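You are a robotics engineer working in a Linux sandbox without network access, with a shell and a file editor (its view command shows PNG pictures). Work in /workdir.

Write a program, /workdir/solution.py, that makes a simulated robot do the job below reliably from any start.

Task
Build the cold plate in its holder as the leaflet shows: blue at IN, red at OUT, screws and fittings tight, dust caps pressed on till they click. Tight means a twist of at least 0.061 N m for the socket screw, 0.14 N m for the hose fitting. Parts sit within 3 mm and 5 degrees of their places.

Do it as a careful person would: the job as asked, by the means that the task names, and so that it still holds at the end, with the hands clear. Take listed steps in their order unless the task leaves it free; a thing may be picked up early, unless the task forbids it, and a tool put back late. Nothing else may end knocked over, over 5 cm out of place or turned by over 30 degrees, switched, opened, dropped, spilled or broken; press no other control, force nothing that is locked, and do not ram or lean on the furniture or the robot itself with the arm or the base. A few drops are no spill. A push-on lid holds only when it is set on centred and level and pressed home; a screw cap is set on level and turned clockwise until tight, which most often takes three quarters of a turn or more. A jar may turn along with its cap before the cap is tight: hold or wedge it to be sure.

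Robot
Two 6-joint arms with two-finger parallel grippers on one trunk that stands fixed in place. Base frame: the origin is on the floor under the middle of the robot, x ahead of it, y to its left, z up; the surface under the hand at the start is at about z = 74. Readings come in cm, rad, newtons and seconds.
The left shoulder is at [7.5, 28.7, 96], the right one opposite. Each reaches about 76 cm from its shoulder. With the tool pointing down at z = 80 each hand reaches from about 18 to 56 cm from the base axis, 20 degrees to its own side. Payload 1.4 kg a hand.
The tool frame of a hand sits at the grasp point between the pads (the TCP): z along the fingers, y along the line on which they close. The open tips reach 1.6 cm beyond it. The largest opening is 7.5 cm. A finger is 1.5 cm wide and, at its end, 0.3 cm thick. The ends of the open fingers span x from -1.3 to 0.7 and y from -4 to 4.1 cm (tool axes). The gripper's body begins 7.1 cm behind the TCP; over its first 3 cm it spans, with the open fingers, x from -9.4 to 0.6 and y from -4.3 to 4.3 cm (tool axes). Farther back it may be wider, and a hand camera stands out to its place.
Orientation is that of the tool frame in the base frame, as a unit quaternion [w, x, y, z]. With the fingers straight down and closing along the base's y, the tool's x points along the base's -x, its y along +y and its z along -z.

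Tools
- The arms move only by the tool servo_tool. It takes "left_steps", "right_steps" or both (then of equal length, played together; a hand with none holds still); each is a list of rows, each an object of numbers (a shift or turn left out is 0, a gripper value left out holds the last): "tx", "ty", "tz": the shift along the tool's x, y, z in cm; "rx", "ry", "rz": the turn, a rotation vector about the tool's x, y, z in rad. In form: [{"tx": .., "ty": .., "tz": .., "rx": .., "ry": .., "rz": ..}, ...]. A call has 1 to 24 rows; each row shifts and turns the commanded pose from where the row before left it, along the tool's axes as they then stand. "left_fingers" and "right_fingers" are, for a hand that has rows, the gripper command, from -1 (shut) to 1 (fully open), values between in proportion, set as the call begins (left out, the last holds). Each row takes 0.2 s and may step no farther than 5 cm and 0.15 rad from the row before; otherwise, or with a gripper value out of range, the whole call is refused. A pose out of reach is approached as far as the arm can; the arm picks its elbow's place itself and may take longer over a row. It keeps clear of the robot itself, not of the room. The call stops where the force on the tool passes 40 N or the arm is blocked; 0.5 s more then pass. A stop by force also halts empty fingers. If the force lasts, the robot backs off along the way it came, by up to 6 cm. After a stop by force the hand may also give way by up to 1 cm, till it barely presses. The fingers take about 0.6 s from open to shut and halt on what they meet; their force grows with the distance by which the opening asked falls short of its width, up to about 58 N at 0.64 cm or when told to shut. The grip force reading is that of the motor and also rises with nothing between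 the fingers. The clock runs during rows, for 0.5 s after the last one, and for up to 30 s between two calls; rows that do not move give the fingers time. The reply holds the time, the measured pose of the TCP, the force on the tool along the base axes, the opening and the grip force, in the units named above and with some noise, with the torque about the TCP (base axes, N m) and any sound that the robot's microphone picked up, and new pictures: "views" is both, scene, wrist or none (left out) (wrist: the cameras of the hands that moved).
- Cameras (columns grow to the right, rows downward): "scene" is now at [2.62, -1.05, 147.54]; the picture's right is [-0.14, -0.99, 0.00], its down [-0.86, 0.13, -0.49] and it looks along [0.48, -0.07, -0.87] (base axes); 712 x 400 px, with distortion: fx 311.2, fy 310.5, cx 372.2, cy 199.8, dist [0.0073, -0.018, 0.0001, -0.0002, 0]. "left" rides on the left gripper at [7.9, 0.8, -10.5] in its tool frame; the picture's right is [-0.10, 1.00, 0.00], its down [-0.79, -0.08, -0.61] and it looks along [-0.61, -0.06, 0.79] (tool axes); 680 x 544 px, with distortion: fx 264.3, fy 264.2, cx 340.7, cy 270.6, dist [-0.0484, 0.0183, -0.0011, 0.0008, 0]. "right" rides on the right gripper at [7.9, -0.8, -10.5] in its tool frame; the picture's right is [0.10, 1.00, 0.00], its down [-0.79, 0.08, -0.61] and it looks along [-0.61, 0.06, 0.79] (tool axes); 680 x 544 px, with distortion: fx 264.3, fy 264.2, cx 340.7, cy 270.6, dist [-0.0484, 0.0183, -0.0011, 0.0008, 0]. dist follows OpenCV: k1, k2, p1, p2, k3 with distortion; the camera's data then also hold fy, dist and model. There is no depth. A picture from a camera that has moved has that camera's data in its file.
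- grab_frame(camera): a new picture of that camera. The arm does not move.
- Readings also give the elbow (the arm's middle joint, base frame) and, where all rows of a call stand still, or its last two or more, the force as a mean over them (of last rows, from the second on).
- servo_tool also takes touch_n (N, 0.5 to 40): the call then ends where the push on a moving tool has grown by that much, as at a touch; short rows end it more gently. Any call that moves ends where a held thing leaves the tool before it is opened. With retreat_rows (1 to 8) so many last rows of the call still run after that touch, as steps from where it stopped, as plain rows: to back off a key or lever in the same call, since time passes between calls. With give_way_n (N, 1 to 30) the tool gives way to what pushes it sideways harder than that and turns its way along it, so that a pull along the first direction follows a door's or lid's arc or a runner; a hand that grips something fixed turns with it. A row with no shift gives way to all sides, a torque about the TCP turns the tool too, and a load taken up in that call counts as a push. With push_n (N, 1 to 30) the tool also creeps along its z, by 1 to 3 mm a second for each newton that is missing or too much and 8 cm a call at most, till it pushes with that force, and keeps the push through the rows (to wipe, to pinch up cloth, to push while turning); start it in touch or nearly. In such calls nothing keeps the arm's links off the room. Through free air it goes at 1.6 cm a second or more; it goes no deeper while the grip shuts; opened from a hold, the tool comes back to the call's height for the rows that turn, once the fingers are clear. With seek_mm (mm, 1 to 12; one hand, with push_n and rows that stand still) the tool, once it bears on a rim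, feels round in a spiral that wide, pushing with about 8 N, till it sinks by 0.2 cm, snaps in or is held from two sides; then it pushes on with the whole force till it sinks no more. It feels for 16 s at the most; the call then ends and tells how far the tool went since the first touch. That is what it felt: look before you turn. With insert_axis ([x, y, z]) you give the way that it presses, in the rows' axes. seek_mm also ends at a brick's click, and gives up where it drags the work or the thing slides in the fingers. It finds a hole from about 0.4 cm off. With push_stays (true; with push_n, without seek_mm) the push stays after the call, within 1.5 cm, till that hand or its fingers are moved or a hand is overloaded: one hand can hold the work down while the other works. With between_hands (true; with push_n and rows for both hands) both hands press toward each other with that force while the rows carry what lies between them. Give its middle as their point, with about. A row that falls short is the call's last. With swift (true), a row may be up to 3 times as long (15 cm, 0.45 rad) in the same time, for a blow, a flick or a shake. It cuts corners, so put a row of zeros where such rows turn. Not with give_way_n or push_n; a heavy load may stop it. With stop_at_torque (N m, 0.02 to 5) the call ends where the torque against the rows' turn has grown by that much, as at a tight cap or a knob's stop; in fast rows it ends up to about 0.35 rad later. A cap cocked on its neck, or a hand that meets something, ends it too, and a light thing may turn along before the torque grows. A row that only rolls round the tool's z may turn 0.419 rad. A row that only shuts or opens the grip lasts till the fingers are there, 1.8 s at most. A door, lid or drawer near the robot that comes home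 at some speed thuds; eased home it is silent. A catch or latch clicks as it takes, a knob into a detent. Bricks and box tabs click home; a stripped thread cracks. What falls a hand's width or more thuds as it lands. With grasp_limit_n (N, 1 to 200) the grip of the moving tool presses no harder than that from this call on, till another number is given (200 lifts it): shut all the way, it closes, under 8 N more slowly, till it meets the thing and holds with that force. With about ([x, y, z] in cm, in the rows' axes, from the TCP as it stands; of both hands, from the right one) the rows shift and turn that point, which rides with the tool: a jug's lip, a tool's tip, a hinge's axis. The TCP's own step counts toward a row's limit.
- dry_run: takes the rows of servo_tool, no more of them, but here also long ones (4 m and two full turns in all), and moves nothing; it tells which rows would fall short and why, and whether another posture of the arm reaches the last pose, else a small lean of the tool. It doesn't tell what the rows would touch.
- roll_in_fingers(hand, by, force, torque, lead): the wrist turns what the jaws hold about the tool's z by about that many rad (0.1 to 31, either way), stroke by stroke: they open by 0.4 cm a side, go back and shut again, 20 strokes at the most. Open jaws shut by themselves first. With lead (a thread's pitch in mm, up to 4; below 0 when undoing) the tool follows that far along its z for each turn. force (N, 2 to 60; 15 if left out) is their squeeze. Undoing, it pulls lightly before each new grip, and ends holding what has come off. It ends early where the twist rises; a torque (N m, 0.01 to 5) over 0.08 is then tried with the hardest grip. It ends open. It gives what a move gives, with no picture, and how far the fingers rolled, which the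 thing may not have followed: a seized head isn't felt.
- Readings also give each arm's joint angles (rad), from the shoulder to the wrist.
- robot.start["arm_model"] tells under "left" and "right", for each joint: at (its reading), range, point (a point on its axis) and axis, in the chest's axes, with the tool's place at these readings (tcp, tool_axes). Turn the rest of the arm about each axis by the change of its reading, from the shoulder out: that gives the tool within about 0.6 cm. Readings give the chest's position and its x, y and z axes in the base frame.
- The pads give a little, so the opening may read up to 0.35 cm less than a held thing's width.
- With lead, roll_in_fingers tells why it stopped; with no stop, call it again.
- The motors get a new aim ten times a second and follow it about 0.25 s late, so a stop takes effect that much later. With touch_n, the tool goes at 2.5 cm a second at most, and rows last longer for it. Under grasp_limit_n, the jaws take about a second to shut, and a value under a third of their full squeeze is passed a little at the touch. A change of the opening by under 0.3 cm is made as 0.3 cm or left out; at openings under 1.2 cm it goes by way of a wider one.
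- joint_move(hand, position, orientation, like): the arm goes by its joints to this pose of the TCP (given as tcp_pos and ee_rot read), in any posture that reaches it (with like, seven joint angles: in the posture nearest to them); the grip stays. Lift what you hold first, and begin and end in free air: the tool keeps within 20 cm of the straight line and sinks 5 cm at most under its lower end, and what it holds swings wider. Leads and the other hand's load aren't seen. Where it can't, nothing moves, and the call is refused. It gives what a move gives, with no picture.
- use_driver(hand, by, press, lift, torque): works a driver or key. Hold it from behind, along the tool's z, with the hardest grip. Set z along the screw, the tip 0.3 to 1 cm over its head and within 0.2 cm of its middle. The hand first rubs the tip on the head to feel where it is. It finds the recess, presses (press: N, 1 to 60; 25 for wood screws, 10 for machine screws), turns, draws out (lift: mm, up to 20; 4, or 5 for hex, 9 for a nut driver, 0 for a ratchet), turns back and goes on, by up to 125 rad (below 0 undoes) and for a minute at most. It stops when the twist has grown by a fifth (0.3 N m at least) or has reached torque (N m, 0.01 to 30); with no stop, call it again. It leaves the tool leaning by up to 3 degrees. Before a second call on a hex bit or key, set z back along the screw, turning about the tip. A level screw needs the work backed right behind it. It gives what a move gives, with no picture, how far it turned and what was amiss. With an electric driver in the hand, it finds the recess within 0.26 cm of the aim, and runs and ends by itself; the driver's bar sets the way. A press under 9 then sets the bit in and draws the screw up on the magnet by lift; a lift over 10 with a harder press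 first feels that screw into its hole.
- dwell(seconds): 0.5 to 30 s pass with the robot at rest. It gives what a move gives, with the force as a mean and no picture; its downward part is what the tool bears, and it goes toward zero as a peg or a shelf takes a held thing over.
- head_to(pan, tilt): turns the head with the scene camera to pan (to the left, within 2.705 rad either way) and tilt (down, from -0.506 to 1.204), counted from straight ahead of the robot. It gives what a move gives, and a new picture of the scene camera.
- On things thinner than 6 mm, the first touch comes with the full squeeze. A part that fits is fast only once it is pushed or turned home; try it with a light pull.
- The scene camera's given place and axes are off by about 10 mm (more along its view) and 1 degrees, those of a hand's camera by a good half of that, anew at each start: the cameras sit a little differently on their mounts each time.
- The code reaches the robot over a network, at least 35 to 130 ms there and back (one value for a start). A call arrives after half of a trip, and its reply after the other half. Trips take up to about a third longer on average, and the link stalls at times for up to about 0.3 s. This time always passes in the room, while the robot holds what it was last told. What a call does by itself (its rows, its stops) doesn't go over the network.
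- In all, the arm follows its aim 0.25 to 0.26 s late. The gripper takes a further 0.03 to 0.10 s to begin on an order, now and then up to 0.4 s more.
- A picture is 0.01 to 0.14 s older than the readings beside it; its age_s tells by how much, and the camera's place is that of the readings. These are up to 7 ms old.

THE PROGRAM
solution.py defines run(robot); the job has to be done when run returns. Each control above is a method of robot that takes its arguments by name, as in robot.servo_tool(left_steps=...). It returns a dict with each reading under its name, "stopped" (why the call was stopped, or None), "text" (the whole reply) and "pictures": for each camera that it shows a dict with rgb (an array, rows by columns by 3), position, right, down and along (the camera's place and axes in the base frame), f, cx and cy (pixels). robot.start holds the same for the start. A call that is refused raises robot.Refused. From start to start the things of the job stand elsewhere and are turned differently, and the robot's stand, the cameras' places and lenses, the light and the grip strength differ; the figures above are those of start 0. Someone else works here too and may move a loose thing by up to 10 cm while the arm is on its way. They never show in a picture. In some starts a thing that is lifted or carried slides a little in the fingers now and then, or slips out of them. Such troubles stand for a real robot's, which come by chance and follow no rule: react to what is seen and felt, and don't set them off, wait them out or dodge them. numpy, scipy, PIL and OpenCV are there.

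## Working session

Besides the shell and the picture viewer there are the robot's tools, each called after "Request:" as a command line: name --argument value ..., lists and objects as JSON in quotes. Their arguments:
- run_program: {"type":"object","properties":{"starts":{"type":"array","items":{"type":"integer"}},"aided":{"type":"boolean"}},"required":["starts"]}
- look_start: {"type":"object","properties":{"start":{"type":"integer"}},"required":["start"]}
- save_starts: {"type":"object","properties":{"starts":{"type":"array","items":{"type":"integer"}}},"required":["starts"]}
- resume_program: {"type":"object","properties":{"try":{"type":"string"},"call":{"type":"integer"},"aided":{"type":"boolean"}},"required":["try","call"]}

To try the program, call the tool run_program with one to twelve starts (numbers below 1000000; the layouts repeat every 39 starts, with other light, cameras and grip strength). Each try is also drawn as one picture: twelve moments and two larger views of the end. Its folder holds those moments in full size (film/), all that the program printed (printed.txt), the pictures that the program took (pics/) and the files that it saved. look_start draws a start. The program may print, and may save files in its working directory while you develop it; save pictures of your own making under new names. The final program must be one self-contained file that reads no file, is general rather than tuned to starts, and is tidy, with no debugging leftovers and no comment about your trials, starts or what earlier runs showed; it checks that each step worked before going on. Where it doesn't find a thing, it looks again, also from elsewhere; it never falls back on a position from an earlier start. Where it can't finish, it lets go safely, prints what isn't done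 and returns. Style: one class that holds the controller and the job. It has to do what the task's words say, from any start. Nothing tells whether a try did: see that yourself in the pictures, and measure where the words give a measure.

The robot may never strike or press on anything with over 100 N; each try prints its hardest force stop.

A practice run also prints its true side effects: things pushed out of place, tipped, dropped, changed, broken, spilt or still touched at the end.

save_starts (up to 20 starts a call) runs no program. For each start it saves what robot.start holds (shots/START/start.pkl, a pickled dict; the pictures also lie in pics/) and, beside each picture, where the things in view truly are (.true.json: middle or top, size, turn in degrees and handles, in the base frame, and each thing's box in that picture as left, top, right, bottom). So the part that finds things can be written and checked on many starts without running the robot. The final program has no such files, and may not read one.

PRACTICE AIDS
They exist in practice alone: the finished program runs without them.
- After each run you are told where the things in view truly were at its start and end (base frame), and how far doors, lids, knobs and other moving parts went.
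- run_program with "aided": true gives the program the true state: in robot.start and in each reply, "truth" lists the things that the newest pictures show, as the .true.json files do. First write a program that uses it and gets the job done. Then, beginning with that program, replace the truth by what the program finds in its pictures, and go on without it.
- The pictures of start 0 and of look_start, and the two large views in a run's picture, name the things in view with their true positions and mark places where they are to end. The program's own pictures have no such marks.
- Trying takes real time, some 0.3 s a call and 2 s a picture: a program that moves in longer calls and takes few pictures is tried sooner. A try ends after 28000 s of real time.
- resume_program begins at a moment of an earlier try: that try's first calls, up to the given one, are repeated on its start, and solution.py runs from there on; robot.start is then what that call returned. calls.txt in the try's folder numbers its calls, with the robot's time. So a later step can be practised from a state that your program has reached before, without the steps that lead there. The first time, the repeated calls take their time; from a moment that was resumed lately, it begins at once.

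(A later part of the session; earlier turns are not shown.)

```bash
cd /workdir && cat src/60_handling.py src/70_job.py
```

```text
    # ---- taking and setting down -------------------------------------------------------------

    def comfort(self, hand, T):
        """How well the arm stands with the tool at each pose; minus infinity where it cannot."""
        errors = self.arms[hand].errors
        q = joints_for(hand, pose(-errors[6:9]) @ T) - errors[:6]
        room = joint_room(q)
        return np.where(room > 0.04, 4 * np.minimum(room, 0.3) + 1.5 * np.minimum(q[..., 2], 1.2), -np.inf)

    def ease(self, hand, T, opening, around):
        """How well the hand can work at T and leave it upward; minus infinity where it cannot."""
        if self.comfort(hand, T) < 0 or abs(T[2, 1]) > 0.2:
            return -np.inf
        errors = self.arms[hand].errors
        gap = min(self.clearance(hand, S, opening, around, joints_for(hand, shifted(S, -errors[6:9])) - errors[:6])
                  for S in (T, shifted(T, 3.5 * EZ)))
        return self.comfort(hand, T) + 2.5 * math.sqrt(min(gap, 1.2)) if gap > 0.1 else -np.inf

    def grips(self, thing, around, goals=None):
        """The grips that a hand can have on a thing where it lies, or else that serve to set it at one of the goals."""
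        found, ways, round_ = [], grip_ways(thing), thing.shape.profile and standing(thing)
        for hand, lean in itertools.product(HANDS, np.arange(-0.62, 0.9, 0.05)):
            options = []
            for number, way in enumerate(ways[:1] if goals and round_ else ways):
                hold = inverse(thing.T) @ grip_pose(way.point, way.tips, way.heading, lean)
                poses = np.array(goals or [thing.T]) @ hold
                poses = poses[self.comfort(hand, poses) > 0]
                for play in (1.6, 0.7) if not goals else () if way.flaw else (0.6,):
                    opening = min(way.width + play + 3 * way.skew, 7.5)
                    merit = max((self.ease(hand, T, opening, around[hand]) for T in poses), default=-np.inf)
                    if merit > 0:
                        options.append(SimpleNamespace(merit=merit + play - way.flaw - 0.7 * abs(lean - 0.1), hand=hand, way=number,
                                                       lean=lean, hold=hold, width=way.width, opening=opening, flaw=way.flaw,
                                                       skew=way.skew))
                        break
            found += sorted(options, key=lambda grip: -grip.merit)[:1 if round_ else None]
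        return found

    def free_places(self, thing):
        """Poses on the table's free parts, each in many directions, at the base frame's height."""
        x, y = self.holder.T[:2, 3]
        spots = np.array([(x + a, y + b, TABLE + 1, math.hypot(*thing.shape.half)) for a in np.arange(-17, 9, 2.5)
                          for b in np.arange(-36, 42, 2.5)])
        around = self.surroundings("left", without=thing)
        spots = spots[(box_gaps(spots, around.frames, around.halves).min(0) > 2.2) & (spots[:, 0] - spots[:, 3] > x - 19)]
        return np.array([flat(a, b, 0, turn) for a, b, _, _ in spots for turn in np.arange(0, 6.28, 0.262)])

    def best_grip(self, grips, T, comforts, around):
        """Of the grips that come easiest with the thing at T, the first that is clear there, with its merit."""
        merits = comforts + [grip.merit for grip in grips]
        for k in np.argsort(-merits)[:5]:
            merit = grips[k].merit + self.ease(grips[k].hand, T @ grips[k].hold, grips[k].width + 2.5, around[grips[k].hand])
            if merit > 0:
                return merit, grips[k]
        return -np.inf, None

    def detour(self, thing, starts, goals, around, at_goal):
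        """A grip and a place on the table to put the thing: if there is one, a place from which it can reach a goal."""
        free = self.free_places(thing)
        for onward, rest in itertools.product((goals, None), resting_poses(thing)):
            legs = [sorted(starts, key=lambda grip: -grip.merit)[:60]] + ([self.grips(make_thing(thing.kind, rest), at_goal, goals)] if onward else [])
            if not all(legs) or not len(free):
                continue
            places, routes = free @ rest, []
            comforts = [np.array([self.comfort(grip.hand, places @ grip.hold) for grip in leg]) for leg in legs]
            hopes = sum((comfort.T + [grip.merit for grip in leg]).max(1) for comfort, leg in zip(comforts, legs))
            central = 0 if onward else -0.2 * np.abs(places[:, 1, 3])
            for k in np.argsort(-hopes - central)[:np.isfinite(hopes).sum()]:
                picks = [self.best_grip(leg, places[k], comfort[:, k], around) for comfort, leg in zip(comforts, legs)]
                if all(grip for _, grip in picks):
                    routes.append((sum(merit for merit, _ in picks), picks[0][1], places[k]))
                if len(routes) == 25:
                    break
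            if routes:
                return max(routes, key=lambda route: route[0])[1:]
        return None, None

    def plan(self, thing, goals):
        """The best grip on the thing and, unless that serves for a goal, the place to put it down on the way."""
        around, at_goal = ({hand: self.surroundings(hand, spare, thing, alone=True) for hand in HANDS}
                           for spare in (() if thing.shape.profile else self.assembly(), self.assembly()))
        starts = self.grips(thing, around)
        routes = [(grip.merit + self.ease(grip.hand, goal @ grip.hold, grip.width + 0.6, at_goal[grip.hand]), grip)
                  for grip in starts if not grip.flaw for goal in goals]
        merit, grip = max(routes, key=lambda route: route[0], default=(-np.inf, None))
        return (grip, None) if merit > 0 else self.detour(thing, starts, goals, around, at_goal)

    @staticmethod
    def planned_grip(thing, grip):
        way = grip_ways(thing)[grip.way]
        return grip_pose(way.point, way.tips, way.heading, grip.lean)

    def take(self, thing, grip):
        """Picks the thing up; tells if the hand holds it."""
        hand, arm, thing.sure = grip.hand, self.arms[grip.hand], False
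        self.park(OTHER[hand])
        self.travel(hand, shifted(self.planned_grip(thing, grip), 3.5 * EZ), max(grip.opening, 4))
        if not self.find(thing, self.look(hand)):
            return False
        self.set_fingers(hand, grip.opening)
        self.settle(hand, shifted(self.planned_grip(thing, grip), 1.2 * EZ), 0.25, PINCH, 0)
        if not self.find(thing, self.look(hand)):
            return False
        T = self.planned_grip(thing, grip)
        self.settle(hand, shifted(T, 0.2 * EZ), 0.12, PINCH, 0)
        self.lower(hand, T[2, 3], 0.4)
        width = self.set_fingers(hand, 0, thing.shape.squeeze)
        if max(grip.width - 0.45, 0.15) < width < grip.width + 0.25 + 3 * grip.skew:
            arm.held, arm.grip, arm.grasp, grip.origin = thing, grip, inverse(self.tool(hand)) @ thing.T, thing.T
            if width < grip.width + 0.1:
                arm.grasp = squared_up(thing, arm.grasp)
        else:
            self.set_fingers(hand, grip.opening)
        self.slide(hand, shifted(T, 3.5 * EZ), 1.0)
        return arm.held is not None

    def release(self, hand, gap=0.6):
        """Opens the fingers without a jerk and draws the hand up."""
        arm, T = self.arms[hand], self.tool(hand)
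        if arm.held:
            self.let_go(hand)
        self.drive(hand, [self.joints(hand) + arm.sag])
        self.set_fingers(hand, self.opening(hand) + gap)
        self.slide(hand, shifted(T, 3.5 * EZ), 1.0)

    def let_go(self, hand):
        """Notes that the held thing stays where it is now, and gives it."""
        arm, thing = self.arms[hand], self.arms[hand].held
        thing.T, arm.held = self.tool(hand) @ arm.grasp, None
        return thing

    def set_down(self, hand, place):
        """Lays the held thing on the table."""
        T = place @ self.arms[hand].grip.hold
        self.travel(hand, shifted(T, 2 * EZ))
        self.settle(hand, shifted(T, 0.4 * EZ), 0.4)
        self.lower(hand, T[2, 3] - 0.1, 0.4)
        self.release(hand, 1.2)

    def line_up(self, hand, hover, eyes, within):
        """Brings the held part to the hover pose, as the cameras of these hands see it."""
        arm, shape = self.arms[hand], self.arms[hand].held.shape
        span, around = 0 if shape.profile else 0.8 * shape.half[0], self.surroundings(hand, self.assembly(), alone=True)
        for attempt in range(6):
            if self.check_grasp(hand, *(self.anchor(eye, self.look(eye)) for eye in eyes)) < 0.35:
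                break
            if attempt and norm(offset(arm.held.T, hover) * (1, 1, 0.2, 1, 1, span)) < within * (1.2 + 0.1 * attempt):
                return
            if self.clearance(hand, hover @ inverse(arm.grasp), self.opening(hand), around) < 0:
                break
            self.settle(hand, hover @ inverse(arm.grasp), within, arm.grasp[:3, 3], span)
        raise RuntimeError(f"the {arm.held.kind} does not line up with its seat")

    def lower(self, hand, height, give=0.8):
        """Lets the tool down to that height, or until it trails its aim by so much; gives the height reached."""
        aimed = reached = self.tool(hand)[2, 3]
        while reached > height + 0.05 and aimed > reached - give:
            step = np.clip(reached - height, 0.25, 0.5)
            self.sink(hand, step)
            aimed, reached = aimed - step, self.tool(hand)[2, 3]
        return reached

    def circle(self, hand, T, radius, push):
        """Goes once round the upright through T, at the height that the tool has, pressing down."""
        T = shifted(T, (self.tool(hand)[2, 3] - T[2, 3]) * EZ)
        steps = [radius * rot(EZ * angle)[:, 0] for angle in np.arange(0, 6.3, 0.52)] + [0]
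        self.move(hand, [self.solve(hand, shifted(T, step)) for step in steps], push=push)

    def press(self, hand, force):
        """Presses straight down, ever harder up to that force or until something clicks, and eases off."""
        start = self.joints(hand)
        for push in np.linspace(8, force, 5):
            if self.clicked or self.move(hand, [self.joints(hand)] * 2, 1.5, push=push)["stopped"]:
                break
        self.move(hand, [start], 1.5, push=0)


    # ---- mounting ----------------------------------------------------------------------------

    def mount(self, hand, seats):
        """Sets the held part into the handiest of the seats and lets go."""
        arm, shape, eyes = self.arms[hand], self.arms[hand].held.shape, [hand]
        around = self.surroundings(hand, self.assembly(), alone=True)
        seat = max(seats, key=lambda T: self.ease(hand, shifted(T, shape.drop * EZ) @ arm.grip.hold, arm.grip.width + 0.6, around))
        hover = shifted(seat, shape.gate * EZ)
        self.travel(hand, shifted(hover, 2.8 * EZ) @ inverse(arm.grasp))
        self.slide(hand, shifted(hover, 1.2 * EZ) @ inverse(arm.grasp), 0.7)
        if shape.profile and self.witness(OTHER[hand], hover[:3, 3] + 1.8 * EZ):
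            eyes.insert(0, OTHER[hand])
        for _ in range(4):
            self.line_up(hand, hover, eyes, 0.06)
            self.clicked = False
            if self.insert(hand, shifted(seat, shape.drop * EZ) @ inverse(arm.grasp)):
                self.check_grasp(hand, *(self.anchor(eye, self.look(eye)) for eye in eyes))
                aside, above = misfit(arm.held, seat)
                if self.clicked or (aside < 0.4 and above < max(shape.drop, 0) + 0.35):
                    return self.finish(hand, seat)
            self.slide(hand, shifted(hover, 0.5 * EZ) @ inverse(arm.grasp), 0.5, push=0)
        raise RuntimeError(f"the {arm.held.kind} does not go into its seat")

    def insert(self, hand, T):
        """Lets the held part down to the tool pose T, working it in where it sticks; tells if it has come so far.

        A fin's pocket is too shallow for the height to tell, so a fin is always worked in.
        """
        thing = self.arms[hand].held
        self.lower(hand, T[2, 3])
        for radius, push in thing.shape.circles:
            if thing.kind == "fin" or self.tool(hand)[2, 3] > T[2, 3] + 0.2:
                self.circle(hand, T, radius, push)
        return self.clicked or self.tool(hand)[2, 3] < T[2, 3] + 0.28

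    def finish(self, hand, seat):
        """Lets go of a part in its seat. A cap is first pressed on till it clicks, a fin is pressed home afterwards."""
        thing, R = self.arms[hand].held, self.tool(hand)[:3, :3]
        if "cap" in thing.kind:
            self.let_go(hand)
            self.set_fingers(hand, 0, 40)
            self.press(hand, 30)
            thing.T, thing.fitted = seat, self.clicked
        self.release(hand)
        if thing.kind == "fin":
            T = pose(apply(seat, FIN_HEIGHT * EZ), R) @ pose((np.clip(3 * R[2, 0], -0.55, 0.55), 0, -1.55))
            self.set_fingers(hand, 0.6)
            self.settle(hand, shifted(T, 0.5 * EZ), 0.25, PINCH, 0)
            self.lower(hand, T[2, 3] - 0.2, 0.4)
            self.press(hand, 22)
            self.slide(hand, shifted(T, 3.5 * EZ), 1.0)

    def check_seat(self, thing, seats):
        """Looks from near whether the part sits in one of the seats, and if so counts it in."""
        seat = min(seats, key=lambda T: norm(offset(thing.T, T)))
        if thing.fitted or norm(seat[:3, 3] - thing.T[:3, 3]) > 2.5:
            return
        thing.T = seat
        views = self.close_views(thing)
        fits = [fit_pose(views, shifted(seat, rise * EZ), self.outline(thing), (0.15, 0.15, 0.2, 0.04, 0.04, 0.04), (5, 3, 2, 2))
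                for rise in (0, 0.3, 0.6) if views]
        fit = max(fits, key=lambda fit: fit.score, default=None)
        if fit and fit.score > 0.35:
            thing.T = fit.T
            aside, above = misfit(thing, seat)
            thing.fitted = aside < 0.3 and above < thing.shape.slack
        if thing.fitted:
            thing.T = seat if thing.shape.profile else flat(*fit.T[:2, 3], seat[2, 3], yaw_of(fit.T[:3, 0]))

    # ---- tightening --------------------------------------------------------------------------

    def strokes(self, thing):
        """The hand and the tool poses of the handiest clockwise stroke round a screw or a fitting."""
        thread, point, options = THREADS[thing.kind], thing.T[:3, 3], []
        plates = [t for t in self.assembly() if t.shape.half == PLATE]
        tips = max(t.T[2, 3] + t.shape.height for t in plates) + thread.tips
        for hand, lean in itertools.product(HANDS, np.arange(-0.1, 1, 0.15)):
            around = self.surroundings(hand, plates, thing, alone=True)
            poses = [grip_pose(point, tips, self.bearing(hand, point) + turn, lean) for turn in STROKE_STEP * np.arange(11, -12, -1)]
            for free, run in itertools.groupby(poses, lambda T: self.ease(hand, T, thread.width + 1.3, around) > 2.4):
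                run = list(run)
                if free and len(run) > 4:
                    options.append((len(run) - 12 * abs(lean - 0.2) + 3 * self.comfort(hand, np.array(run)).mean(), hand, run))
        if not options:
            raise RuntimeError(f"no hand has room to turn the {thing.kind}")
        return max(options, key=lambda option: option[0])[1:]

    def twisted(self, hand, thing):
        """Tells if the hand reads well more than the tight twist, beyond what it reads while the part runs free."""
        limit = np.clip(np.median(thing.twists), 0.04, 0.09) + 1.25 * THREADS[thing.kind].torque
        readings = [self.now[hand + "_ft_torque"][2]]
        while len(readings) < 3 and np.mean(readings) > limit - 0.015:
            readings.append(self.call("dwell", seconds=0.5)[hand + "_ft_torque"][2])
        return np.mean(readings) > limit

    def tighten(self, thing):
        """Turns a screw or a fitting down with the fingertips, the last of the way in short steps, until it twice feels tight."""
        thread, (hand, arc) = THREADS[thing.kind], self.strokes(thing)
        opening, run_in, signs = thread.width + 1.1, 2 * math.pi * thread.turns - 0.5, 0
        self.park(OTHER[hand])
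        self.travel(hand, shifted(arc[0], 3.5 * EZ), opening)
        self.anchor(hand, self.look(hand))
        for _ in range(int((max(run_in - thing.turned, 0) + 12) / STROKE_STEP / len(arc))):
            if norm(offset(self.tool(hand) @ pose(PINCH), arc[0] @ pose(PINCH))[:3] * (1, 1, 0.3)) > 0.17:
                self.settle(hand, shifted(arc[0], 0.1 * EZ), 0.1, PINCH, 0)
            self.lower(hand, arc[0][2, 3] + 0.07, 0.4)
            firm = thing.turned + STROKE_STEP * len(arc) > run_in
            if not -0.45 < self.set_fingers(hand, 0, 200 if firm else 30, thread.width - 0.1) - thread.width < 0.2:
                raise RuntimeError(f"the fingers have missed the {thing.kind}")
            done = 0
            while done < len(arc) - 1 and signs < 2:
                stop = min(done + max(2, int((run_in - thing.turned) / STROKE_STEP)), len(arc) - 1)
                stopped = self.move(hand, [self.solve(hand, T) for T in arc[done + 1:stop + 1]], push=0)["stopped"]
                stop = int(np.argmin([norm(offset(self.tool(hand), T)[3:]) for T in arc])) if stopped else stop
                thing.turned, done = thing.turned + (stop - done) * STROKE_STEP, stop
                if stopped:
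                    break
                if thing.turned < run_in:
                    thing.twists.append(self.now[hand + "_ft_torque"][2])
                else:
                    signs += self.twisted(hand, thing)
            if signs == 2:
                thing.T = shifted(thing.T, -thread.way * EZ)
                return self.release(hand, 1.1)
            self.set_fingers(hand, opening)
            self.move(hand, [self.solve(hand, T) for T in arc[done::-1]])
        raise RuntimeError(f"the {thing.kind} does not come tight")

    # ---- the job -----------------------------------------------------------------------------

    def recover(self):
        """After a mishap: lifts the hands off the work, and lays what one still holds on the table."""
        for hand, arm in self.arms.items():
            if self.tool(hand)[2, 3] < TABLE + 9:
                if not arm.held:
                    self.set_fingers(hand, self.opening(hand) + 0.6)
                self.move(hand, [self.raised(hand, self.tool(hand), self.tool(hand)[2, 3] + rise) for rise in (1, 2, 3)], push=0)
        for hand, arm in self.arms.items():
            if arm.held:
                self.park(OTHER[hand])
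                around = {hand: self.surroundings(hand)}
                place = self.detour(arm.held, [arm.grip], [], around, around)[1] if arm.held.shape.profile else None
                self.set_down(hand, arm.grip.origin if place is None else place)

    def put_aside(self, thing):
        """Moves a loose thing to a free part of the table; tells if there was a way to try."""
        grip, place = self.plan(thing, [])
        if grip and self.take(thing, grip):
            self.set_down(grip.hand, place)
        return grip is not None

    def loose(self):
        """All the parts that are still to be mounted, each measured where it lies now."""
        return [thing for kind in PARTS if not all(t.fitted for t in self.known(kind)) for thing in self.locate(kind)]

    def advance(self, kind, seats):
        """Does the next thing toward having such a part in a seat: clears the holder, makes room, regrips or mounts."""
        parts, loose = self.locate(kind), self.loose()
        for thing in loose:
            if thing not in parts and np.all(np.abs(apply(inverse(self.holder.T), middle(thing))[:2]) < (6, 9)):
                if self.put_aside(thing):
                    return
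        for thing in sorted(parts, key=lambda thing: thing is not self.workpiece):
            grip, place = self.plan(thing, [shifted(seat, thing.shape.drop * EZ) for seat in seats])
            if grip:
                self.workpiece = thing
                if self.take(thing, grip):
                    self.mount(grip.hand, seats) if place is None else self.set_down(grip.hand, place)
                return
        neighbours = [(norm(middle(thing) - middle(part)), thing) for thing in loose for part in parts if thing not in parts]
        if not any(self.put_aside(thing) for _, thing in sorted(neighbours, key=lambda pair: pair[0])[:3]):
            raise RuntimeError(f"the {kind} is not to be " + ("reached" if parts else "found"))

    def install(self, kind, seat, ways=1):
        """Mounts a part of that kind in the seat, which takes it so many ways round, and gives the part."""
        seats, self.workpiece = [seat @ flat(0, 0, 0, 2 * math.pi * k / ways) for k in range(ways)], None
        for _ in range(12):
            self.attempt(self.advance, kind, seats)
            if self.workpiece in self.things:
                self.attempt(self.check_seat, self.workpiece, seats)
                if self.workpiece.fitted:
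                    return self.workpiece
        raise RuntimeError(f"the {kind} could not be mounted")

    def attempt(self, step, *arguments):
        """Tells if the step went through; after a mishap it leaves the hands empty and clear."""
        for action in [lambda: step(*arguments)] + [self.recover] * 3:
            try:
                action()
                return action != self.recover
            except (RuntimeError, self.robot.Refused) as mishap:
                print("Mishap:", mishap)
        raise RuntimeError("the hands cannot be freed")

    def prepare(self):
        """Learns the bench, the arms' errors and where the parts lie."""
        for hand in HANDS:
            self.park(hand)
        self.find_bench()
        views = []
        for hand in HANDS:
            self.park(OTHER[hand])
            self.calibrate(hand)
            views += self.overview(hand, self.beat(hand))
        self.survey(views)

    def fasten(self, thing):
        if not any(self.attempt(self.tighten, thing) for _ in range(4)):
            raise RuntimeError(f"the {thing.kind} could not be tightened")

    def build(self):
        """Goes through the leaflet's steps, and names each before it is begun."""
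        self.prepare()
        base = self.install("base", self.holder.T @ flat(0, 0, HOLDER_HEIGHT, -math.pi / 2), 2)
        stack = base.T @ flat(0, 0, BASE_HEIGHT, math.pi * (base.T[:3, 0] @ self.holder.T[:3, 1] > 0))
        self.to_do.remove("base")
        for x in (2.1, -2.1):
            self.install("fin", stack @ pose((x, 0, -POCKET_DEPTH)), 2)
        self.to_do.remove("fins")
        self.install("gasket", stack, 2)
        self.to_do.remove("gasket")
        top = self.install("manifold", stack @ pose(GASKET_HEIGHT * EZ)).T @ pose(MANIFOLD_HEIGHT * EZ)
        self.to_do.remove("manifold")
        for screw in [self.install("screw", top @ pose((x, y, -SCREW_DEPTH)), ANY_WAY) for x, y in SCREW_HOLES]:
            self.fasten(screw)
        self.to_do.remove("screws")
        for colour, x in PORTS.items():
            self.fasten(self.install(f"{colour} fitting", top @ pose((x, 0, -FITTING_DEPTH)), ANY_WAY))
        self.to_do.remove("fittings")
        for colour in PORTS:
            self.install(f"{colour} cap", self.known(f"{colour} fitting")[0].T @ pose(CAP_SEAT * EZ), ANY_WAY)
        self.to_do.remove("dust caps")

    def work(self):
        """Builds the cold plate as far as it can be built, and takes the hands away."""
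        try:
            self.build()
        except (RuntimeError, self.robot.Refused) as trouble:
            print(f"Stopped because {trouble}. Not done: {', '.join(self.to_do)}.")
        with contextlib.suppress(RuntimeError):
            for hand in HANDS:
                self.attempt(self.park, hand)


def run(robot):
    Assembler(robot).work()
```

```bash
cd /workdir && cat dev/dev.py dev/quick.py dev/full.py dev/o2.py dev/sm.py dev/ol.sh dev/tl.py dev/ed.py dev/build.py; ls; ls runs | tail -20; df -h /workdir | tail -1
```

```text
import pickle,os,time,traceback
np.set_printoptions(precision=2,suppress=True,linewidth=200)
rad=np.radians;T0=time.time()
def P(p,hd,ln): return pose(p,attitude(rad(hd),rad(ln)))
def fm(T):
    z=T[:3,2];return f"({T[0,3]:.2f},{T[1,3]:.2f},{T[2,3]:.2f}|y{np.degrees(yaw_of(T[:3,0])):.1f} t{np.degrees(np.arccos(np.clip(z[2],-1,1))):.1f}@{np.degrees(yaw_of(z)):.0f})"
KIND={'copper base plate':'base','skived fin insert':'fin','fibre gasket':'gasket','manifold block':'manifold','socket screw':'screw','hose fitting':'blue fitting','dust cap':'blue cap'}
class Dev(Assembler):
    def __init__(s,robot):
        s.n=0;s.saved=[];super().__init__(robot)
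    def say(s,*a):
        with open('o.txt','a') as f: print(f'[{s.n}]',*a,file=f)
        with open('time.txt','a') as f: print(s.n,round(time.time()-T0),s.now.get('clock'),a[0] if a else '',file=f)
    def call(s,c,**k):
        if time.time()-T0>s.limit: raise TimeoutError
        o=super().call(c,**k);s.n+=1
        with open('t.txt','a') as f: print(f'[{s.n}]',c,{a:(len(b) if 'steps' in a else b) for a,b in k.items()},o.get('text','').replace('\n',' | '),file=f)
        if o.get('stopped'): s.say('STOPPED',o['stopped'])
        x=[l for l in o.get('text','').split('\n') if not l.startswith(('left','right','stopped','chest','head pan','clock','taken','stops so'))]
        if x: s.say('TEXT',x,[k for k in o if not k.startswith(('left','right','chest','head pan','clock','text','stopped','pictures','truth'))])
        return o
    def keep(s,v,**k):
        d={a:b for a,b in vars(v).items() if a not in('image','slopes','hidden')}
        d.update(k,png=cv2.imencode('.png',np.clip(np.rint(v.image*200),0,255).astype(np.uint8))[1],mask=cv2.imencode('.png',v.hidden)[1],n=s.n,truth=s.now.get('truth'))
        os.makedirs('v',exist_ok=True);pickle.dump(d,open(f'v/{s.n}.pkl','wb'))
    def look(s,h):
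        v=super().look(h);v.n=s.n;s.keep(v,hand=h,things=[(t.kind,t.T.copy()) for t in s.things]);return v
    def learn(s,h,v,fit,T):
        super().learn(h,v,fit,T)
        if s.verbose: s.say('learn',h,round(fit.score,2),fit.count,offset(T,fit.T)*[10,10,10,57,57,57])
    verbose=True;ev={}
    def trace(s,*a):pass
    def checkpoint(s,name):
        sh=[t.shape for t in s.things]
        s.workpiece=None
        for t in s.things:t.shape=None
        pickle.dump({k:v for k,v in vars(s).items() if k not in('robot','now','to_do')},open(f'ck_{s.n}.pkl','wb'));s.say('CHECKPOINT',name)
        for t,x in zip(s.things,sh):t.shape=x
    def restore(s,f):
        vars(s).update(pickle.load(open(f,'rb')))
        for h,a in s.arms.items():
            if len(a.errors)==52:a.errors=np.delete(a.errors,45);a.swing=s.motors(h)[0]-a.way[0];a.band[0]=.0075
        for t in s.things:
            t.shape=SHAPES.get(t.kind);d=dict(vars(t));vars(t).clear();vars(t).update({'mark':object(),**d})
        s.holder.fitted=True
    def truth_survey(s):
        for h in HANDS:s.park(h)
        o=s.call('head_to',pan=0.05,tilt=1.0);s.keep(make_view(o['pictures']['scene']),hand='scene');s.from_truth(o['truth'])
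    def from_truth(s,truth):
        s.things=[]
        for t in truth:
            c=np.array(t['centre']);k=KIND.get(t['name']);y=rad(t['yaw'])
            if k=='gasket':
                H=c*[1,1,0]+[12,-18,74];s.holder=make_thing('holder',pose(H));s.things.append(s.holder);s.holder.fitted=True
                s.things.append(make_thing('fixture',pose(H),FIXTURES))
                s.things.append(make_thing('fixture',pose(H+(25,-23,0)),[block((9,21),26.5)]))
            if t['name']=='cold plate leaflet':s.things.append(make_thing('fixture',flat(*c[:2],74,y+np.pi/2)@pose((-9.65,0,0),rot(EY*.47)),[block((2,21),30,(2,0))]))
            if k and SHAPES[k].profile:s.things.append(make_thing(k,lying(c,y,rad(t['tilt']),SHAPES[k].height)))
            elif k:s.things.append(make_thing(k,flat(*c[:2],t['foot_top_z'][0],y)))
        s.say([(t.kind,fm(t.T)) for t in s.things if t.shape])
def logged(name,f=lambda r:r):
    def g(s,*a,**k):
        n=s.n;r=getattr(Assembler,name)(s,*a,**k);s.say(name,f(s,r,n,*a));return r
    setattr(Dev,name,g)
U=np.array([10,10,10,57.3,57.3,57.3])
def fo(A,B): return ' '.join(f'{x:.1f}' for x in offset(A,B)*U)

def tru(s,t):
    c=middle(t);L=[x for x in s.now.get('truth') or [] if KIND.get(x['name'],'?').split()[-1]==t.kind.split()[-1]]
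    if not L or s.F is None: return ''
    c=apply(s.F,c);x=min(L,key=lambda x:norm(x['centre']-c));return f"TRUE d{(x['centre']-c)*10} y{x['yaw']} t{x['tilt']} z{x['foot_top_z']}"
Dev.F=None;Dev.limit=5000;Dev.loose_only=False;Dev.verbose=False
def _fb(s):
    Assembler.find_bench(s);g=[t for t in s.now.get('truth') or [] if 'gasket' in t['name']]
    if g: s.F=pose(np.array(g[0]['centre'])*[1,1,0]+[12,-18,74])@inverse(s.holder.T)
    s.say('bench',[fm(t.T) for t in s.things if t.shape],s.F is not None and fo(s.holder.T,s.F@s.holder.T))
Dev.find_bench=_fb
def _m(s,*a,**k):
    s.lastfit=r=Assembler.match(s,*a,**k);return r
Dev.match=_m
logged('calibrate',lambda s,r,n,h:f'{h} {len(s.arms[h].sightings)}')
logged('inspect',lambda s,r,n,t:f'{t.kind} {t.sure} {s.lastfit.score:.2f} s{s.lastfit.sign:.1f} {fm(t.T)} {tru(s,t)}')
logged('find',lambda s,r,n,t,v:f'{r} {s.lastfit.score:.2f} {fm(t.T)}')
logged('plan',lambda s,r,n,t,*a:f'{t.kind} {fm(t.T)} '+(f'{r[0].hand} way{r[0].way} lean{np.degrees(r[0].lean):.0f} m{r[0].merit:.2f} f{r[0].flaw:.1f} '+(f'VIA {fm(r[1])}' if r[1] is not None else '') if r[0] else 'NONE'))
logged('settle',lambda s,r,n,h,T,*a:f'{r} {s.n-n} calls {fo(T,s.tool(h))}')
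logged('lower',lambda s,r,n,h,z,*a:f'{r-z:.2f} {s.n-n} calls')
logged('take',lambda s,r,n,t,p:f'{r} w{s.opening(p.hand)}')
logged('witness',lambda s,r,n,h,p:f'{r} {fm(s.tool(h))}')
logged('circle',lambda s,r,n,h,T,rr,F:f'{rr} {F} z{(s.tool(h)@s.arms[h].grasp)[2,3]:.2f} {s.now[h+"_wrist_force"]}')
logged('strokes',lambda s,r,n,t:f'{r[0]} {len(r[1])} {fm(r[1][0])}')
logged('press',lambda s,r,n,h,F:f'{s.n-n} {s.clicked}')
logged('twisted',lambda s,r,n,h,t:f'{r} {s.now[h+"_ft_torque"][2]} b{np.median(t.twists):.3f} {t.turned:.1f} w{s.opening(h)} {fm(s.tool(h)@pose(PINCH))}')
logged('survey',lambda s,r,n,v:f'{len(v)} views; missing {[k for k,c in PARTS.items() if len(s.known(k))<c]}')
_mis=misfit
def misfit(t,seat):
    r=_mis(t,seat);CUR.say('misfit',f'{r[0]:.2f} {r[1]:.2f}',fo(seat,t.T),tru(CUR,t));return r
def _se(s,t,seats):
    global fit_pose
    n=s.n;old=fit_pose;sc=[]
    def fp(*a,**k):
        f=old(*a,**k);sc.append(round(f.score,2));return f
    fit_pose=fp
    try: r=Assembler.check_seat(s,t,seats)
    finally: fit_pose=old
    if s.n>n: s.say('SEATED',t.kind,t.fitted,sc[-3:],tru(s,t))
    return r
Dev.check_seat=_se
def _cg(s,h,*v):
    g=s.arms[h].grasp;r=Assembler.check_grasp(s,h,*v);s.say('grasp',round(r,2),len(v),fo(g,s.arms[h].grasp),fm(s.arms[h].held.T),tru(s,s.arms[h].held));return r
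Dev.check_grasp=_cg
def _in(s,kind,seat,ways=1):
    for t in s.assembly():
        if t.kind==kind and norm(t.T[:2,3]-seat[:2,3])<.6: return t
    t=Assembler.install(s,kind,seat,ways);s.checkpoint(kind);return t
Dev.install=_in
def _fa(s,t):
    if not getattr(t,'tight',0) and not s.loose_only:
        Assembler.fasten(s,t);t.tight=1;s.checkpoint('tight')
Dev.fasten=_fa
def _pr(s):
    if not s.holder: Assembler.prepare(s);s.checkpoint('prepared')
Dev.prepare=_pr
import builtins;_print=builtins.print
def print(*a,**k):
    if 'file' in k or 'CUR' not in globals(): return _print(*a,**k)
    CUR.say('PRINT',*a)
def run(robot):
    global CUR
    CUR=s=Dev(robot)
    try: main(s)
    except Exception: s.say('CRASH',traceback.format_exc()[-900:])

Dev.loose_only=True;Dev.limit=1700
def main(s):
    s.work();s.say('END',s.to_do)

def main(s):
    s.work();s.say('END',s.to_do)
# offline helpers v2
import sys,glob,pickle,os,time
_o=open('/workdir/dev/off.py').read()
for _f in sorted(glob.glob('/workdir/src/*.py'))+['/workdir/dev/dev.py']: globals().setdefault('_s',[]).append(open(_f).read())
exec(''.join(_s))
exec(_o[_o.index('def proj'):].replace("exec(open('/workdir/src/20_vision.py').read())",''))
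def lv(f):
    d=pickle.load(open(f,'rb'));rgb=cv2.imdecode(d['png'],1)
    v=make_view(dict(rgb=rgb,f=d['f'][0],fy=d['f'][1],cx=d['c'][0],cy=d['c'][1],dist=d['dist']),d['T']);vars(v).update(d);v.rgb=rgb;v.hidden=cv2.imdecode(d['mask'],0);return v
def vfiles(run): return sorted(glob.glob(f'/workdir/runs/{run}/v/*.pkl'),key=lambda f:(os.path.dirname(f),int(os.path.basename(f)[:-4])))
def meta(f): return pickle.load(open(f,'rb'))
def label(im,t): cv2.putText(im,str(t),(2,12),0,.42,(255,0,255));return im
def survey_files(d): return [f"{d}/v/{l.split(']')[0][1:]}.pkl" for l in open(d+'/o.txt') if 'SURVEY' in l]
def crop(v,c,r=2.2,px=300,things=(),gamma=.75):
    """square crop of +-r cm round world point c, with outlines [(kind,T)]"""
    u=project(v,np.array(c));h=r*v.f[0]/((c-v.T[:3,3])@v.T[:3,2]);sc=px/2/h
    M=np.array([[sc,0,px/2-sc*u[0]],[0,sc,px/2-sc*u[1]]]);im=cv2.warpAffine(v.rgb[...,::-1],M,(px,px),flags=cv2.INTER_CUBIC);im=(255*(im/255.)**gamma).astype(np.uint8)
    for k,T in things:
        e=SHAPES[k].outline(apply(inverse(T),v.T[:3,3]));uv=project(v,apply(T,e[:,:3]));_,s,cc,seen=measure_edges(v,T,e,2)
        good=np.zeros(len(e),int);good[seen]=1+((np.abs(s)<.8)&(cc>.04))
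        for p,g in zip(uv,good): cv2.circle(im,tuple(int(x) for x in np.clip(M@np.r_[p,1],-999,999)*16),14,[(255,255,0),(255,0,255),(0,255,0)][g],-1,cv2.LINE_AA,4)
    return im
def V(run,n): return lv(f'/workdir/runs/{run}/v/{n}.pkl')
def offline(run,ck,n=None):
    """Dev at a checkpoint, with the readings of call n"""
    import re,ast
    global CUR
    CUR=s=Dev(SimpleNamespace(start=pickle.load(open('/workdir/shots/0/start.pkl','rb'))));s.say=lambda *a:None
    s.restore(f'/workdir/runs/{run}/ck_{ck}.pkl')
    for l in open(f'/workdir/runs/{run}/t.txt'):
        if int(l[1:l.index(']')])>(n or ck):break
        for k,x in re.findall(r'\| ((?:left|right)_[^:]*): ([^|]*)',l):
            try:s.now[k]=ast.literal_eval(x.strip())
            except Exception:pass
    return s
print=_print
def show(items,kind,r=3,px=300,cols=4,near=None,f='/tmp/a.png'):
    """items: [(run,n)]; crops round the thing of that kind nearest to the tool (or near)"""
    ims=[]
    for run,n in items:
        v=V(run,n);c=apply(v.tool,PINCH) if near is None else (v.things[0][1][:3,3] if isinstance(near,str) else np.array(near))
        k,T=min([(k,T) for k,T in v.things if kind in k],key=lambda x:norm(x[1][:3,3]-c))
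        ims.append(label(crop(v,apply(T,EZ*SHAPES[k].height/2),r,px,[(k,T)]),f'{run[9:]} {n}'))
    tile(ims,cols,f)
# summary of a batch: python dev/sm.py NNN
import sys,glob,re
for d in sorted(glob.glob(f'/workdir/runs/{sys.argv[1]}_start*'),key=lambda d:int(d.split('start')[1])):
    st=int(d.split('start')[1]);L=open(d+'/o.txt').read().split('\n');tm=open(d+'/time.txt').read().strip().split('\n')[-1].split();out=''
    for i,l in enumerate(L):
        if not l.startswith('['):continue
        n=l[1:l.index(']')];w=l.split()[1:]
        if w[0]=='plan':
            k=re.search(r'plan (.*?) \(',l).group(1);k={'fin':'f'}.get(k,k.split()[-1][0].upper());out+=f' {k}'+('>' if 'VIA' in l else '')+('NONE' if 'NONE' in l else '')
        elif w[0]=='take' and w[1]=='False':out+=f'-t{n}'
        elif w[0]=='SEATED' and ' False' in l:out+=f'-s{n}'
        elif w[0]=='inspect' and ' False' in l:out+='?'
        elif w[0]=='witness' and w[1]=='False':out+='-w'
        elif w[0]=='insert' and w[1]=='False':out+='-i'
        elif w[0]=='survey':out+=f' sv{n}'+l.split('missing ')[1].replace('[]','')
        elif w[0]=='strokes':out+=f' T{w[2]}'
        elif w[0]=='STOPPED':out+=f' X{n}' if 'left the tool' in l else f' STOP{n}'
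        elif w[0]=='TEXT':out+=f' {re.sub("[^a-z ]","",l.split("TEXT")[1].split("]")[0]).replace("heard","").strip()[:20]}'
        elif w[0]=='PRINT':out+=f' [{n} {" ".join(w[2:]).replace("the ","")[:42]}]'
        elif w[0]=='CRASH':out+=f' CRASH{n} '+' '.join(x.strip() for x in L[-7:] if x.strip() and '^^' not in x)[-200 if 'TimeoutError' not in ''.join(L[-4:]) else -12:]
        elif w[0]=='END':out+=' DONE' if '[]' in l else ' FAIL'
    print(f'{st}/{st%39} {tm[0]}c {tm[1]}s:'+out[:int(sys.argv[2]) if len(sys.argv)>2 else 700])
awk -F'[][]' -v a=$2 -v b=$3 '$2>=a && $2<=b' /workdir/runs/$1/o.txt | grep -vE "${4:-XXXX}" | sed 's/TRUE //; s/  */ /g' | cut -c1-${5:-135}
import sys,re,ast
run,a,b,h=sys.argv[1],int(sys.argv[2]),int(sys.argv[3]),sys.argv[4];keys=sys.argv[5].split(',') if len(sys.argv)>5 else ['tcp_pos','wrist_force']
for l in open(f'/workdir/runs/{run}/t.txt'):
    n=int(l[1:l.index(']')])
    if a<=n<=b and 'grab_frame' not in l:
        print(n,l.split(' ')[1][:5],re.search(r'\{.*?\}',l).group(0).replace('_steps','').replace("'",'').replace('grasp_limit_n','lim')[:44],*[(re.search(h+'_'+k+r': ([^|]*)',l) or [0,''])[1].strip() for k in keys])
import glob
def rep(a,b,n=1):
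    fs=[f for f in glob.glob('/workdir/src/*.py')+['/workdir/dev/dev.py'] if a in open(f).read()]
    c=sum(open(f).read().count(a) for f in fs)
    if c!=n: print('!! count',c,repr(a[:70]));return
    for f in fs: s=open(f).read();open(f,'w').write(s.replace(a,b))
def redef(text):
    """replace function/method of the same name"""
    import re
    text=text.strip('\n')+'\n';m=re.search(r'^( *)def (\w+)\(',text,re.M);ind,name=m.groups()
    for f in sorted(glob.glob('/workdir/src/*.py')):
        L=open(f).read().split('\n')
        for i,l in enumerate(L):
            if l.startswith(f'{ind}def {name}('):
                j=i+1
                while j<len(L) and (not L[j].strip() or L[j].startswith(ind+' ')): j+=1
                while not L[j-1].strip(): j-=1
                if L[i-1].strip().startswith('@'): i-=1
                open(f,'w').write('\n'.join(L[:i]+text.split('\n')[:-1]+L[j:]));return
    print('!! no def',name)
import sys,glob,symtable,builtins,re
s=''.join(open(f).read() for f in sorted(glob.glob('/workdir/src/*.py'))+sys.argv[1:])
compile(s,'solution.py','exec');top=symtable.symtable(s,'s','exec')
known={x.get_name() for x in top.get_symbols() if x.is_assigned() or x.is_imported() or x.is_namespace()}|set(dir(builtins))
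def walk(t):
    for x in t.get_symbols():
        if x.is_global() and x.is_referenced() and x.get_name() not in known: print('UNDEFINED',x.get_name(),'in',t.get_name())
    for c in t.get_children():walk(c)
walk(top)
for m in set(re.findall(r'self\.(\w+)\(',s)):
    if f'def {m}(' not in s: print('NO METHOD',m)
open('/workdir/solution.py','w').write(s);print('built',s.count('\n'),'lines')
dev
pics
runs
shots
solution.py
src
start0
038_start55
038_start59
038_start62
038_start64
038_start68
038_start72
038_start75
039_start42
039_start55
039_start8
040_start103
040_start106
040_start107
040_start115
040_start78
040_start80
040_start81
040_start86
040_start88
040_start89
/dev/vda        252G  5.9G   76G   8% /
```

```bash
cd /workdir && cp -r src /tmp/src_bak4 && python dev/sm.py 040 600
```

```text
78/0 750c 1044s:?? sv115 B f f G M> M S S S> S SNONE F> X500 SNONE F>-t523 SNONE F>-t538 SNONE F> SNONE F> SNONE F> SNONE F> SNONE F> SNONE F> SNONE F> SNONE F> SNONE F> [749 because screw could not be mounted. Not do] FAIL
80/2 1027c 1190s: sv111 B f [169 fin does not line up with its seat] f [217 fin does not line up with its seat] f [268 fin does not line up with its seat] f [325 fin does not line up with its seat] f [389 fin does not line up with its seat] f [427 fin does not line up with its seat] f [473 fin does not line up with its seat] f [515 fin does not line up with its seat] f [569 fin does not line up with its seat] f-s627 f f STOP723 G M S S>-t866 S>-t902 S>-t938 [940 left arm has no free way to [21.7 4.3 78.4] [941 left arm has no free way to [21.7 4.3 78.4] [942 left arm has no free way to [21.7 4.3 78.4] [943 lef
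81/3 1351c 1700s:?? sv115['red fitting'] B f-s206 f [289 fin does not go into its seat]-s300 f [363 fin does not go into its seat]-s376 f [489 fin does not line up with its seat] f-s549 f [628 fin does not go into its seat]-s640 f-s708 f-s802 f-s849 f [949 fin does not go into its seat]-s960 f-s1006 f-s1111 f [1202 fin does not go into its seat]-s1214 f-s1280 f CRASH1351 TimeoutError
86/8 761c 970s:??? sv123 B f f G M S S> S S STOP468 [468 right arm has no free way to [45.3 -0.5 91] S S>-t552 S>-t558? sv571 S>-t585 S> S-t625 S-t641 S-t656 S-t683 S-t702 S-t720 S-t742 S-t760 [760 because screw could not be mounted. Not do] FAIL
88/10 1052c 1421s: sv109 F> B f f [312 fin does not go into its seat] f [446 fin does not go into its seat] f G M> X547 [547 manifold has slipped out of fingers] M> M S> S S S S> S F> F F> F C-w [957 blue cap does not line up with its seat] C snap C [1027 left arm has no free way to [ 47.2 -12.4 9] C-w CRASH1052 e-packages/numpy/_core/fromnumeric.py", line 86, in _wrapreduction return ufunc.reduce(obj, axis, dtype, out, **passkwargs) numpy.exceptions.AxisError: axis 2 is out of bounds for array of dimension 2
89/11 1249c 1701s:? sv112 F> B f-t168 f-s237 f-t255-s260 f-t278 f [372 fin does not go into its seat] f [444 fin does not go into its seat] f [557 fin does not line up with its seat] f-s634 f X649 [649 fin has slipped out of fingers] f G [751 gasket does not line up with its seat] G M [870 manifold does not go into its seat] M S S S> S S F> F F X1221-t1223? sv1235 F> X1246 [1246 red fitting has slipped out of fingers] CRASH1249 TimeoutError
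103/25 20c 22s: [19 because left camera does not make out hold] FAIL
106/28 866c 915s: sv106 B f f G-s286? sv294['gasket'] sv311['gasket'] sv329['gasket'] sv345['gasket'] [345 gasket is not to be found] sv363['gasket'] sv381['gasket'] sv397['gasket'] [397 gasket is not to be found] sv415['gasket'] sv433['gasket'] sv449['gasket'] [449 gasket is not to be found] sv467['gasket'] sv485['gasket'] sv501['gasket'] [501 gasket is not to be found] sv519['gasket'] sv537['gasket'] sv553['gasket'] [553 gasket is not to be found] sv571['gasket'] sv589['gasket'] sv605['gasket'] [605 gasket is not to be found] sv623['gasket'] sv641['gasket'] sv657['gasket'] [657 gasket is not to be found] sv6
107/29 80c 161s: STOP79 [79 because right arm has no free way to [ 47.] FAIL
115/37 871c 1013s:? sv114 BNONE f> B> B f STOP249 f G M> M S> S S> S S> S S [702 screw does not line up with its seat] thud??????? sv762['screw'] sv785 S>-t800 S> X829 [829 screw has slipped out of fingers] STOP831 STOP833 [833 left arm has no free way to [41.6 21.5 79.] STOP835 STOP837 [837 left arm has no free way to [41.6 21.5 79.] STOP839 STOP841 [841 left arm has no free way to [42.2 20.1 79.] STOP843 STOP845 [845 left arm has no free way to [42.2 20.1 79.] STOP847 STOP849 [849 left arm has no free way to [42.4 18.6 79.] STOP851 STOP853 [853 left arm has no free way to [42.4 18.6 79.] STOP855 STOP857 [857 
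```

```bash
cd /workdir; bash dev/ol.sh 040_start80 135 220 'settle|find' 150
```

```text
[140] misfit 0.01 0.11 0.1 -0.0 0.4 -0.3 -0.7 -0.0 d[-0.02 0.02 4.83] y90.0 t0 z[74.8, 76.5]
[140] SEATED base True [0.91, 0.91, 0.91] d[-0.07 0.05 5.25] y90.0 t0 z[74.8, 76.5]
[140] CHECKPOINT base
[140] plan fin (28.31,8.48,73.90|y49.3 t1.1@-136) left way0 lean5 m7.32 f0.0 
[147] lower -0.05 1 calls
[150] take True w2.58
[153] grasp 0.91 1 0.9 -0.1 0.1 -0.1 1.0 -0.1 (40.83,6.74,76.98|y-90.3 t1.1@-115) d[-0.28 0.13 0.9 ] y-90.0 t1 z[77.0, 78.4]
[158] grasp 0.8 1 -0.0 -0.0 -0.0 -0.0 0.0 -0.0 (40.66,6.65,75.86|y-90.4 t0.2@-77) d[0.44 0.99 1.18] y-90.0 t0 z[75.9, 77.2]
[162] lower 0.21 4 calls
[163] circle 0.1 2 z75.60 [4.6, -2.4, 0.4]
[164] circle 0.2 2 z75.40 [2.3, -0.6, -0.3]
[165] circle 0.3 3 z75.36 [3.1, -2.5, 2.4]
[166] circle 0.15 8 z75.26 [3.8, -1.9, 6.5]
[167] grasp 0.92 1 -9.9 0.0 -0.9 -0.0 -31.4 0.1 (40.67,5.61,75.43|y-90.6 t31.4@89) d[0.22 7.08 0.37] y-90.0 t0 z[75.3, 76.6]
[167] misfit 1.27 0.96 -0.4 -10.3 1.3 -31.4 0.3 -0.2 d[0.22 7.08 0.37] y-90.0 t0 z[75.3, 76.6]
[169] grasp 0.73 1 7.3 -0.0 0.4 0.1 0.7 -0.0 (40.30,7.19,76.63|y-90.8 t4.9@101) d[0.13 0.07 0.49] y-90.0 t24 z[76.1, 78.6]
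[169] PRINT Mishap: the fin does not line up with its seat
[175] lower -0.00 1 calls
[182] inspect fin True 0.81 s0.0 (28.57,8.11,74.07|y49.8 t0.4@-148) d[ 0.4 0.22 -0.94] y50.0 t0 z[74.0, 75.3]
[182] plan fin (28.57,8.11,74.07|y49.8 t0.4@-148) left way0 lean5 m7.32 f0.0 
[193] lower -0.11 1 calls
[196] take True w2.58
[199] grasp 0.86 1 -0.0 -0.0 -0.0 -0.0 0.4 0.0 (40.30,6.71,76.90|y-90.4 t0.6@-69) d[-0.04 -0.51 -1.26] y-90.0 t1 z[76.7, 78.1]
[204] grasp 0.77 1 -0.0 -0.0 -0.0 0.0 0.2 -0.0 (40.68,6.55,75.70|y-90.5 t0.1@-77) d[ 0.17 -1.08 -1.22] y-90.0 t0 z[75.6, 76.9]
[206] grasp 0.85 1 -0.0 -0.0 -0.0 0.0 0.1 -0.0 (40.67,6.66,75.81|y-90.6 t0.3@-85) d[ 0.29 -1.16 -1.38] y-90.0 t0 z[75.7, 77.0]
[210] lower 0.17 4 calls
[211] circle 0.1 2 z75.49 [0.8, 0.5, 0.3]
[212] circle 0.2 2 z75.50 [2.8, -2.5, 1.4]
[213] circle 0.3 3 z75.48 [6.3, -4.4, 0.7]
[214] circle 0.15 8 z75.39 [3.6, -2.4, 6.0]
[215] grasp 0.76 1 -4.1 -0.1 -3.6 -0.0 -16.6 -0.1 (40.69,6.28,75.82|y-90.4 t16.5@89) d[ 0.03 0.85 -4.23] y-90.0 t0 z[75.3, 76.7]
[215] misfit 0.43 0.98 -0.1 -3.6 5.2 -16.5 0.3 -0.1 d[ 0.03 0.85 -4.23] y-90.0 t0 z[75.3, 76.7]
[217] grasp 0.89 1 -2.7 -0.0 -3.5 0.1 -16.8 -0.1 (40.72,6.12,76.93|y-90.8 t17.3@91) d[ 0.81 4.39 -6.27] y-90.0 t14 z[75.8, 77.9]
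[217] PRINT Mishap: the fin does not line up with its seat
```

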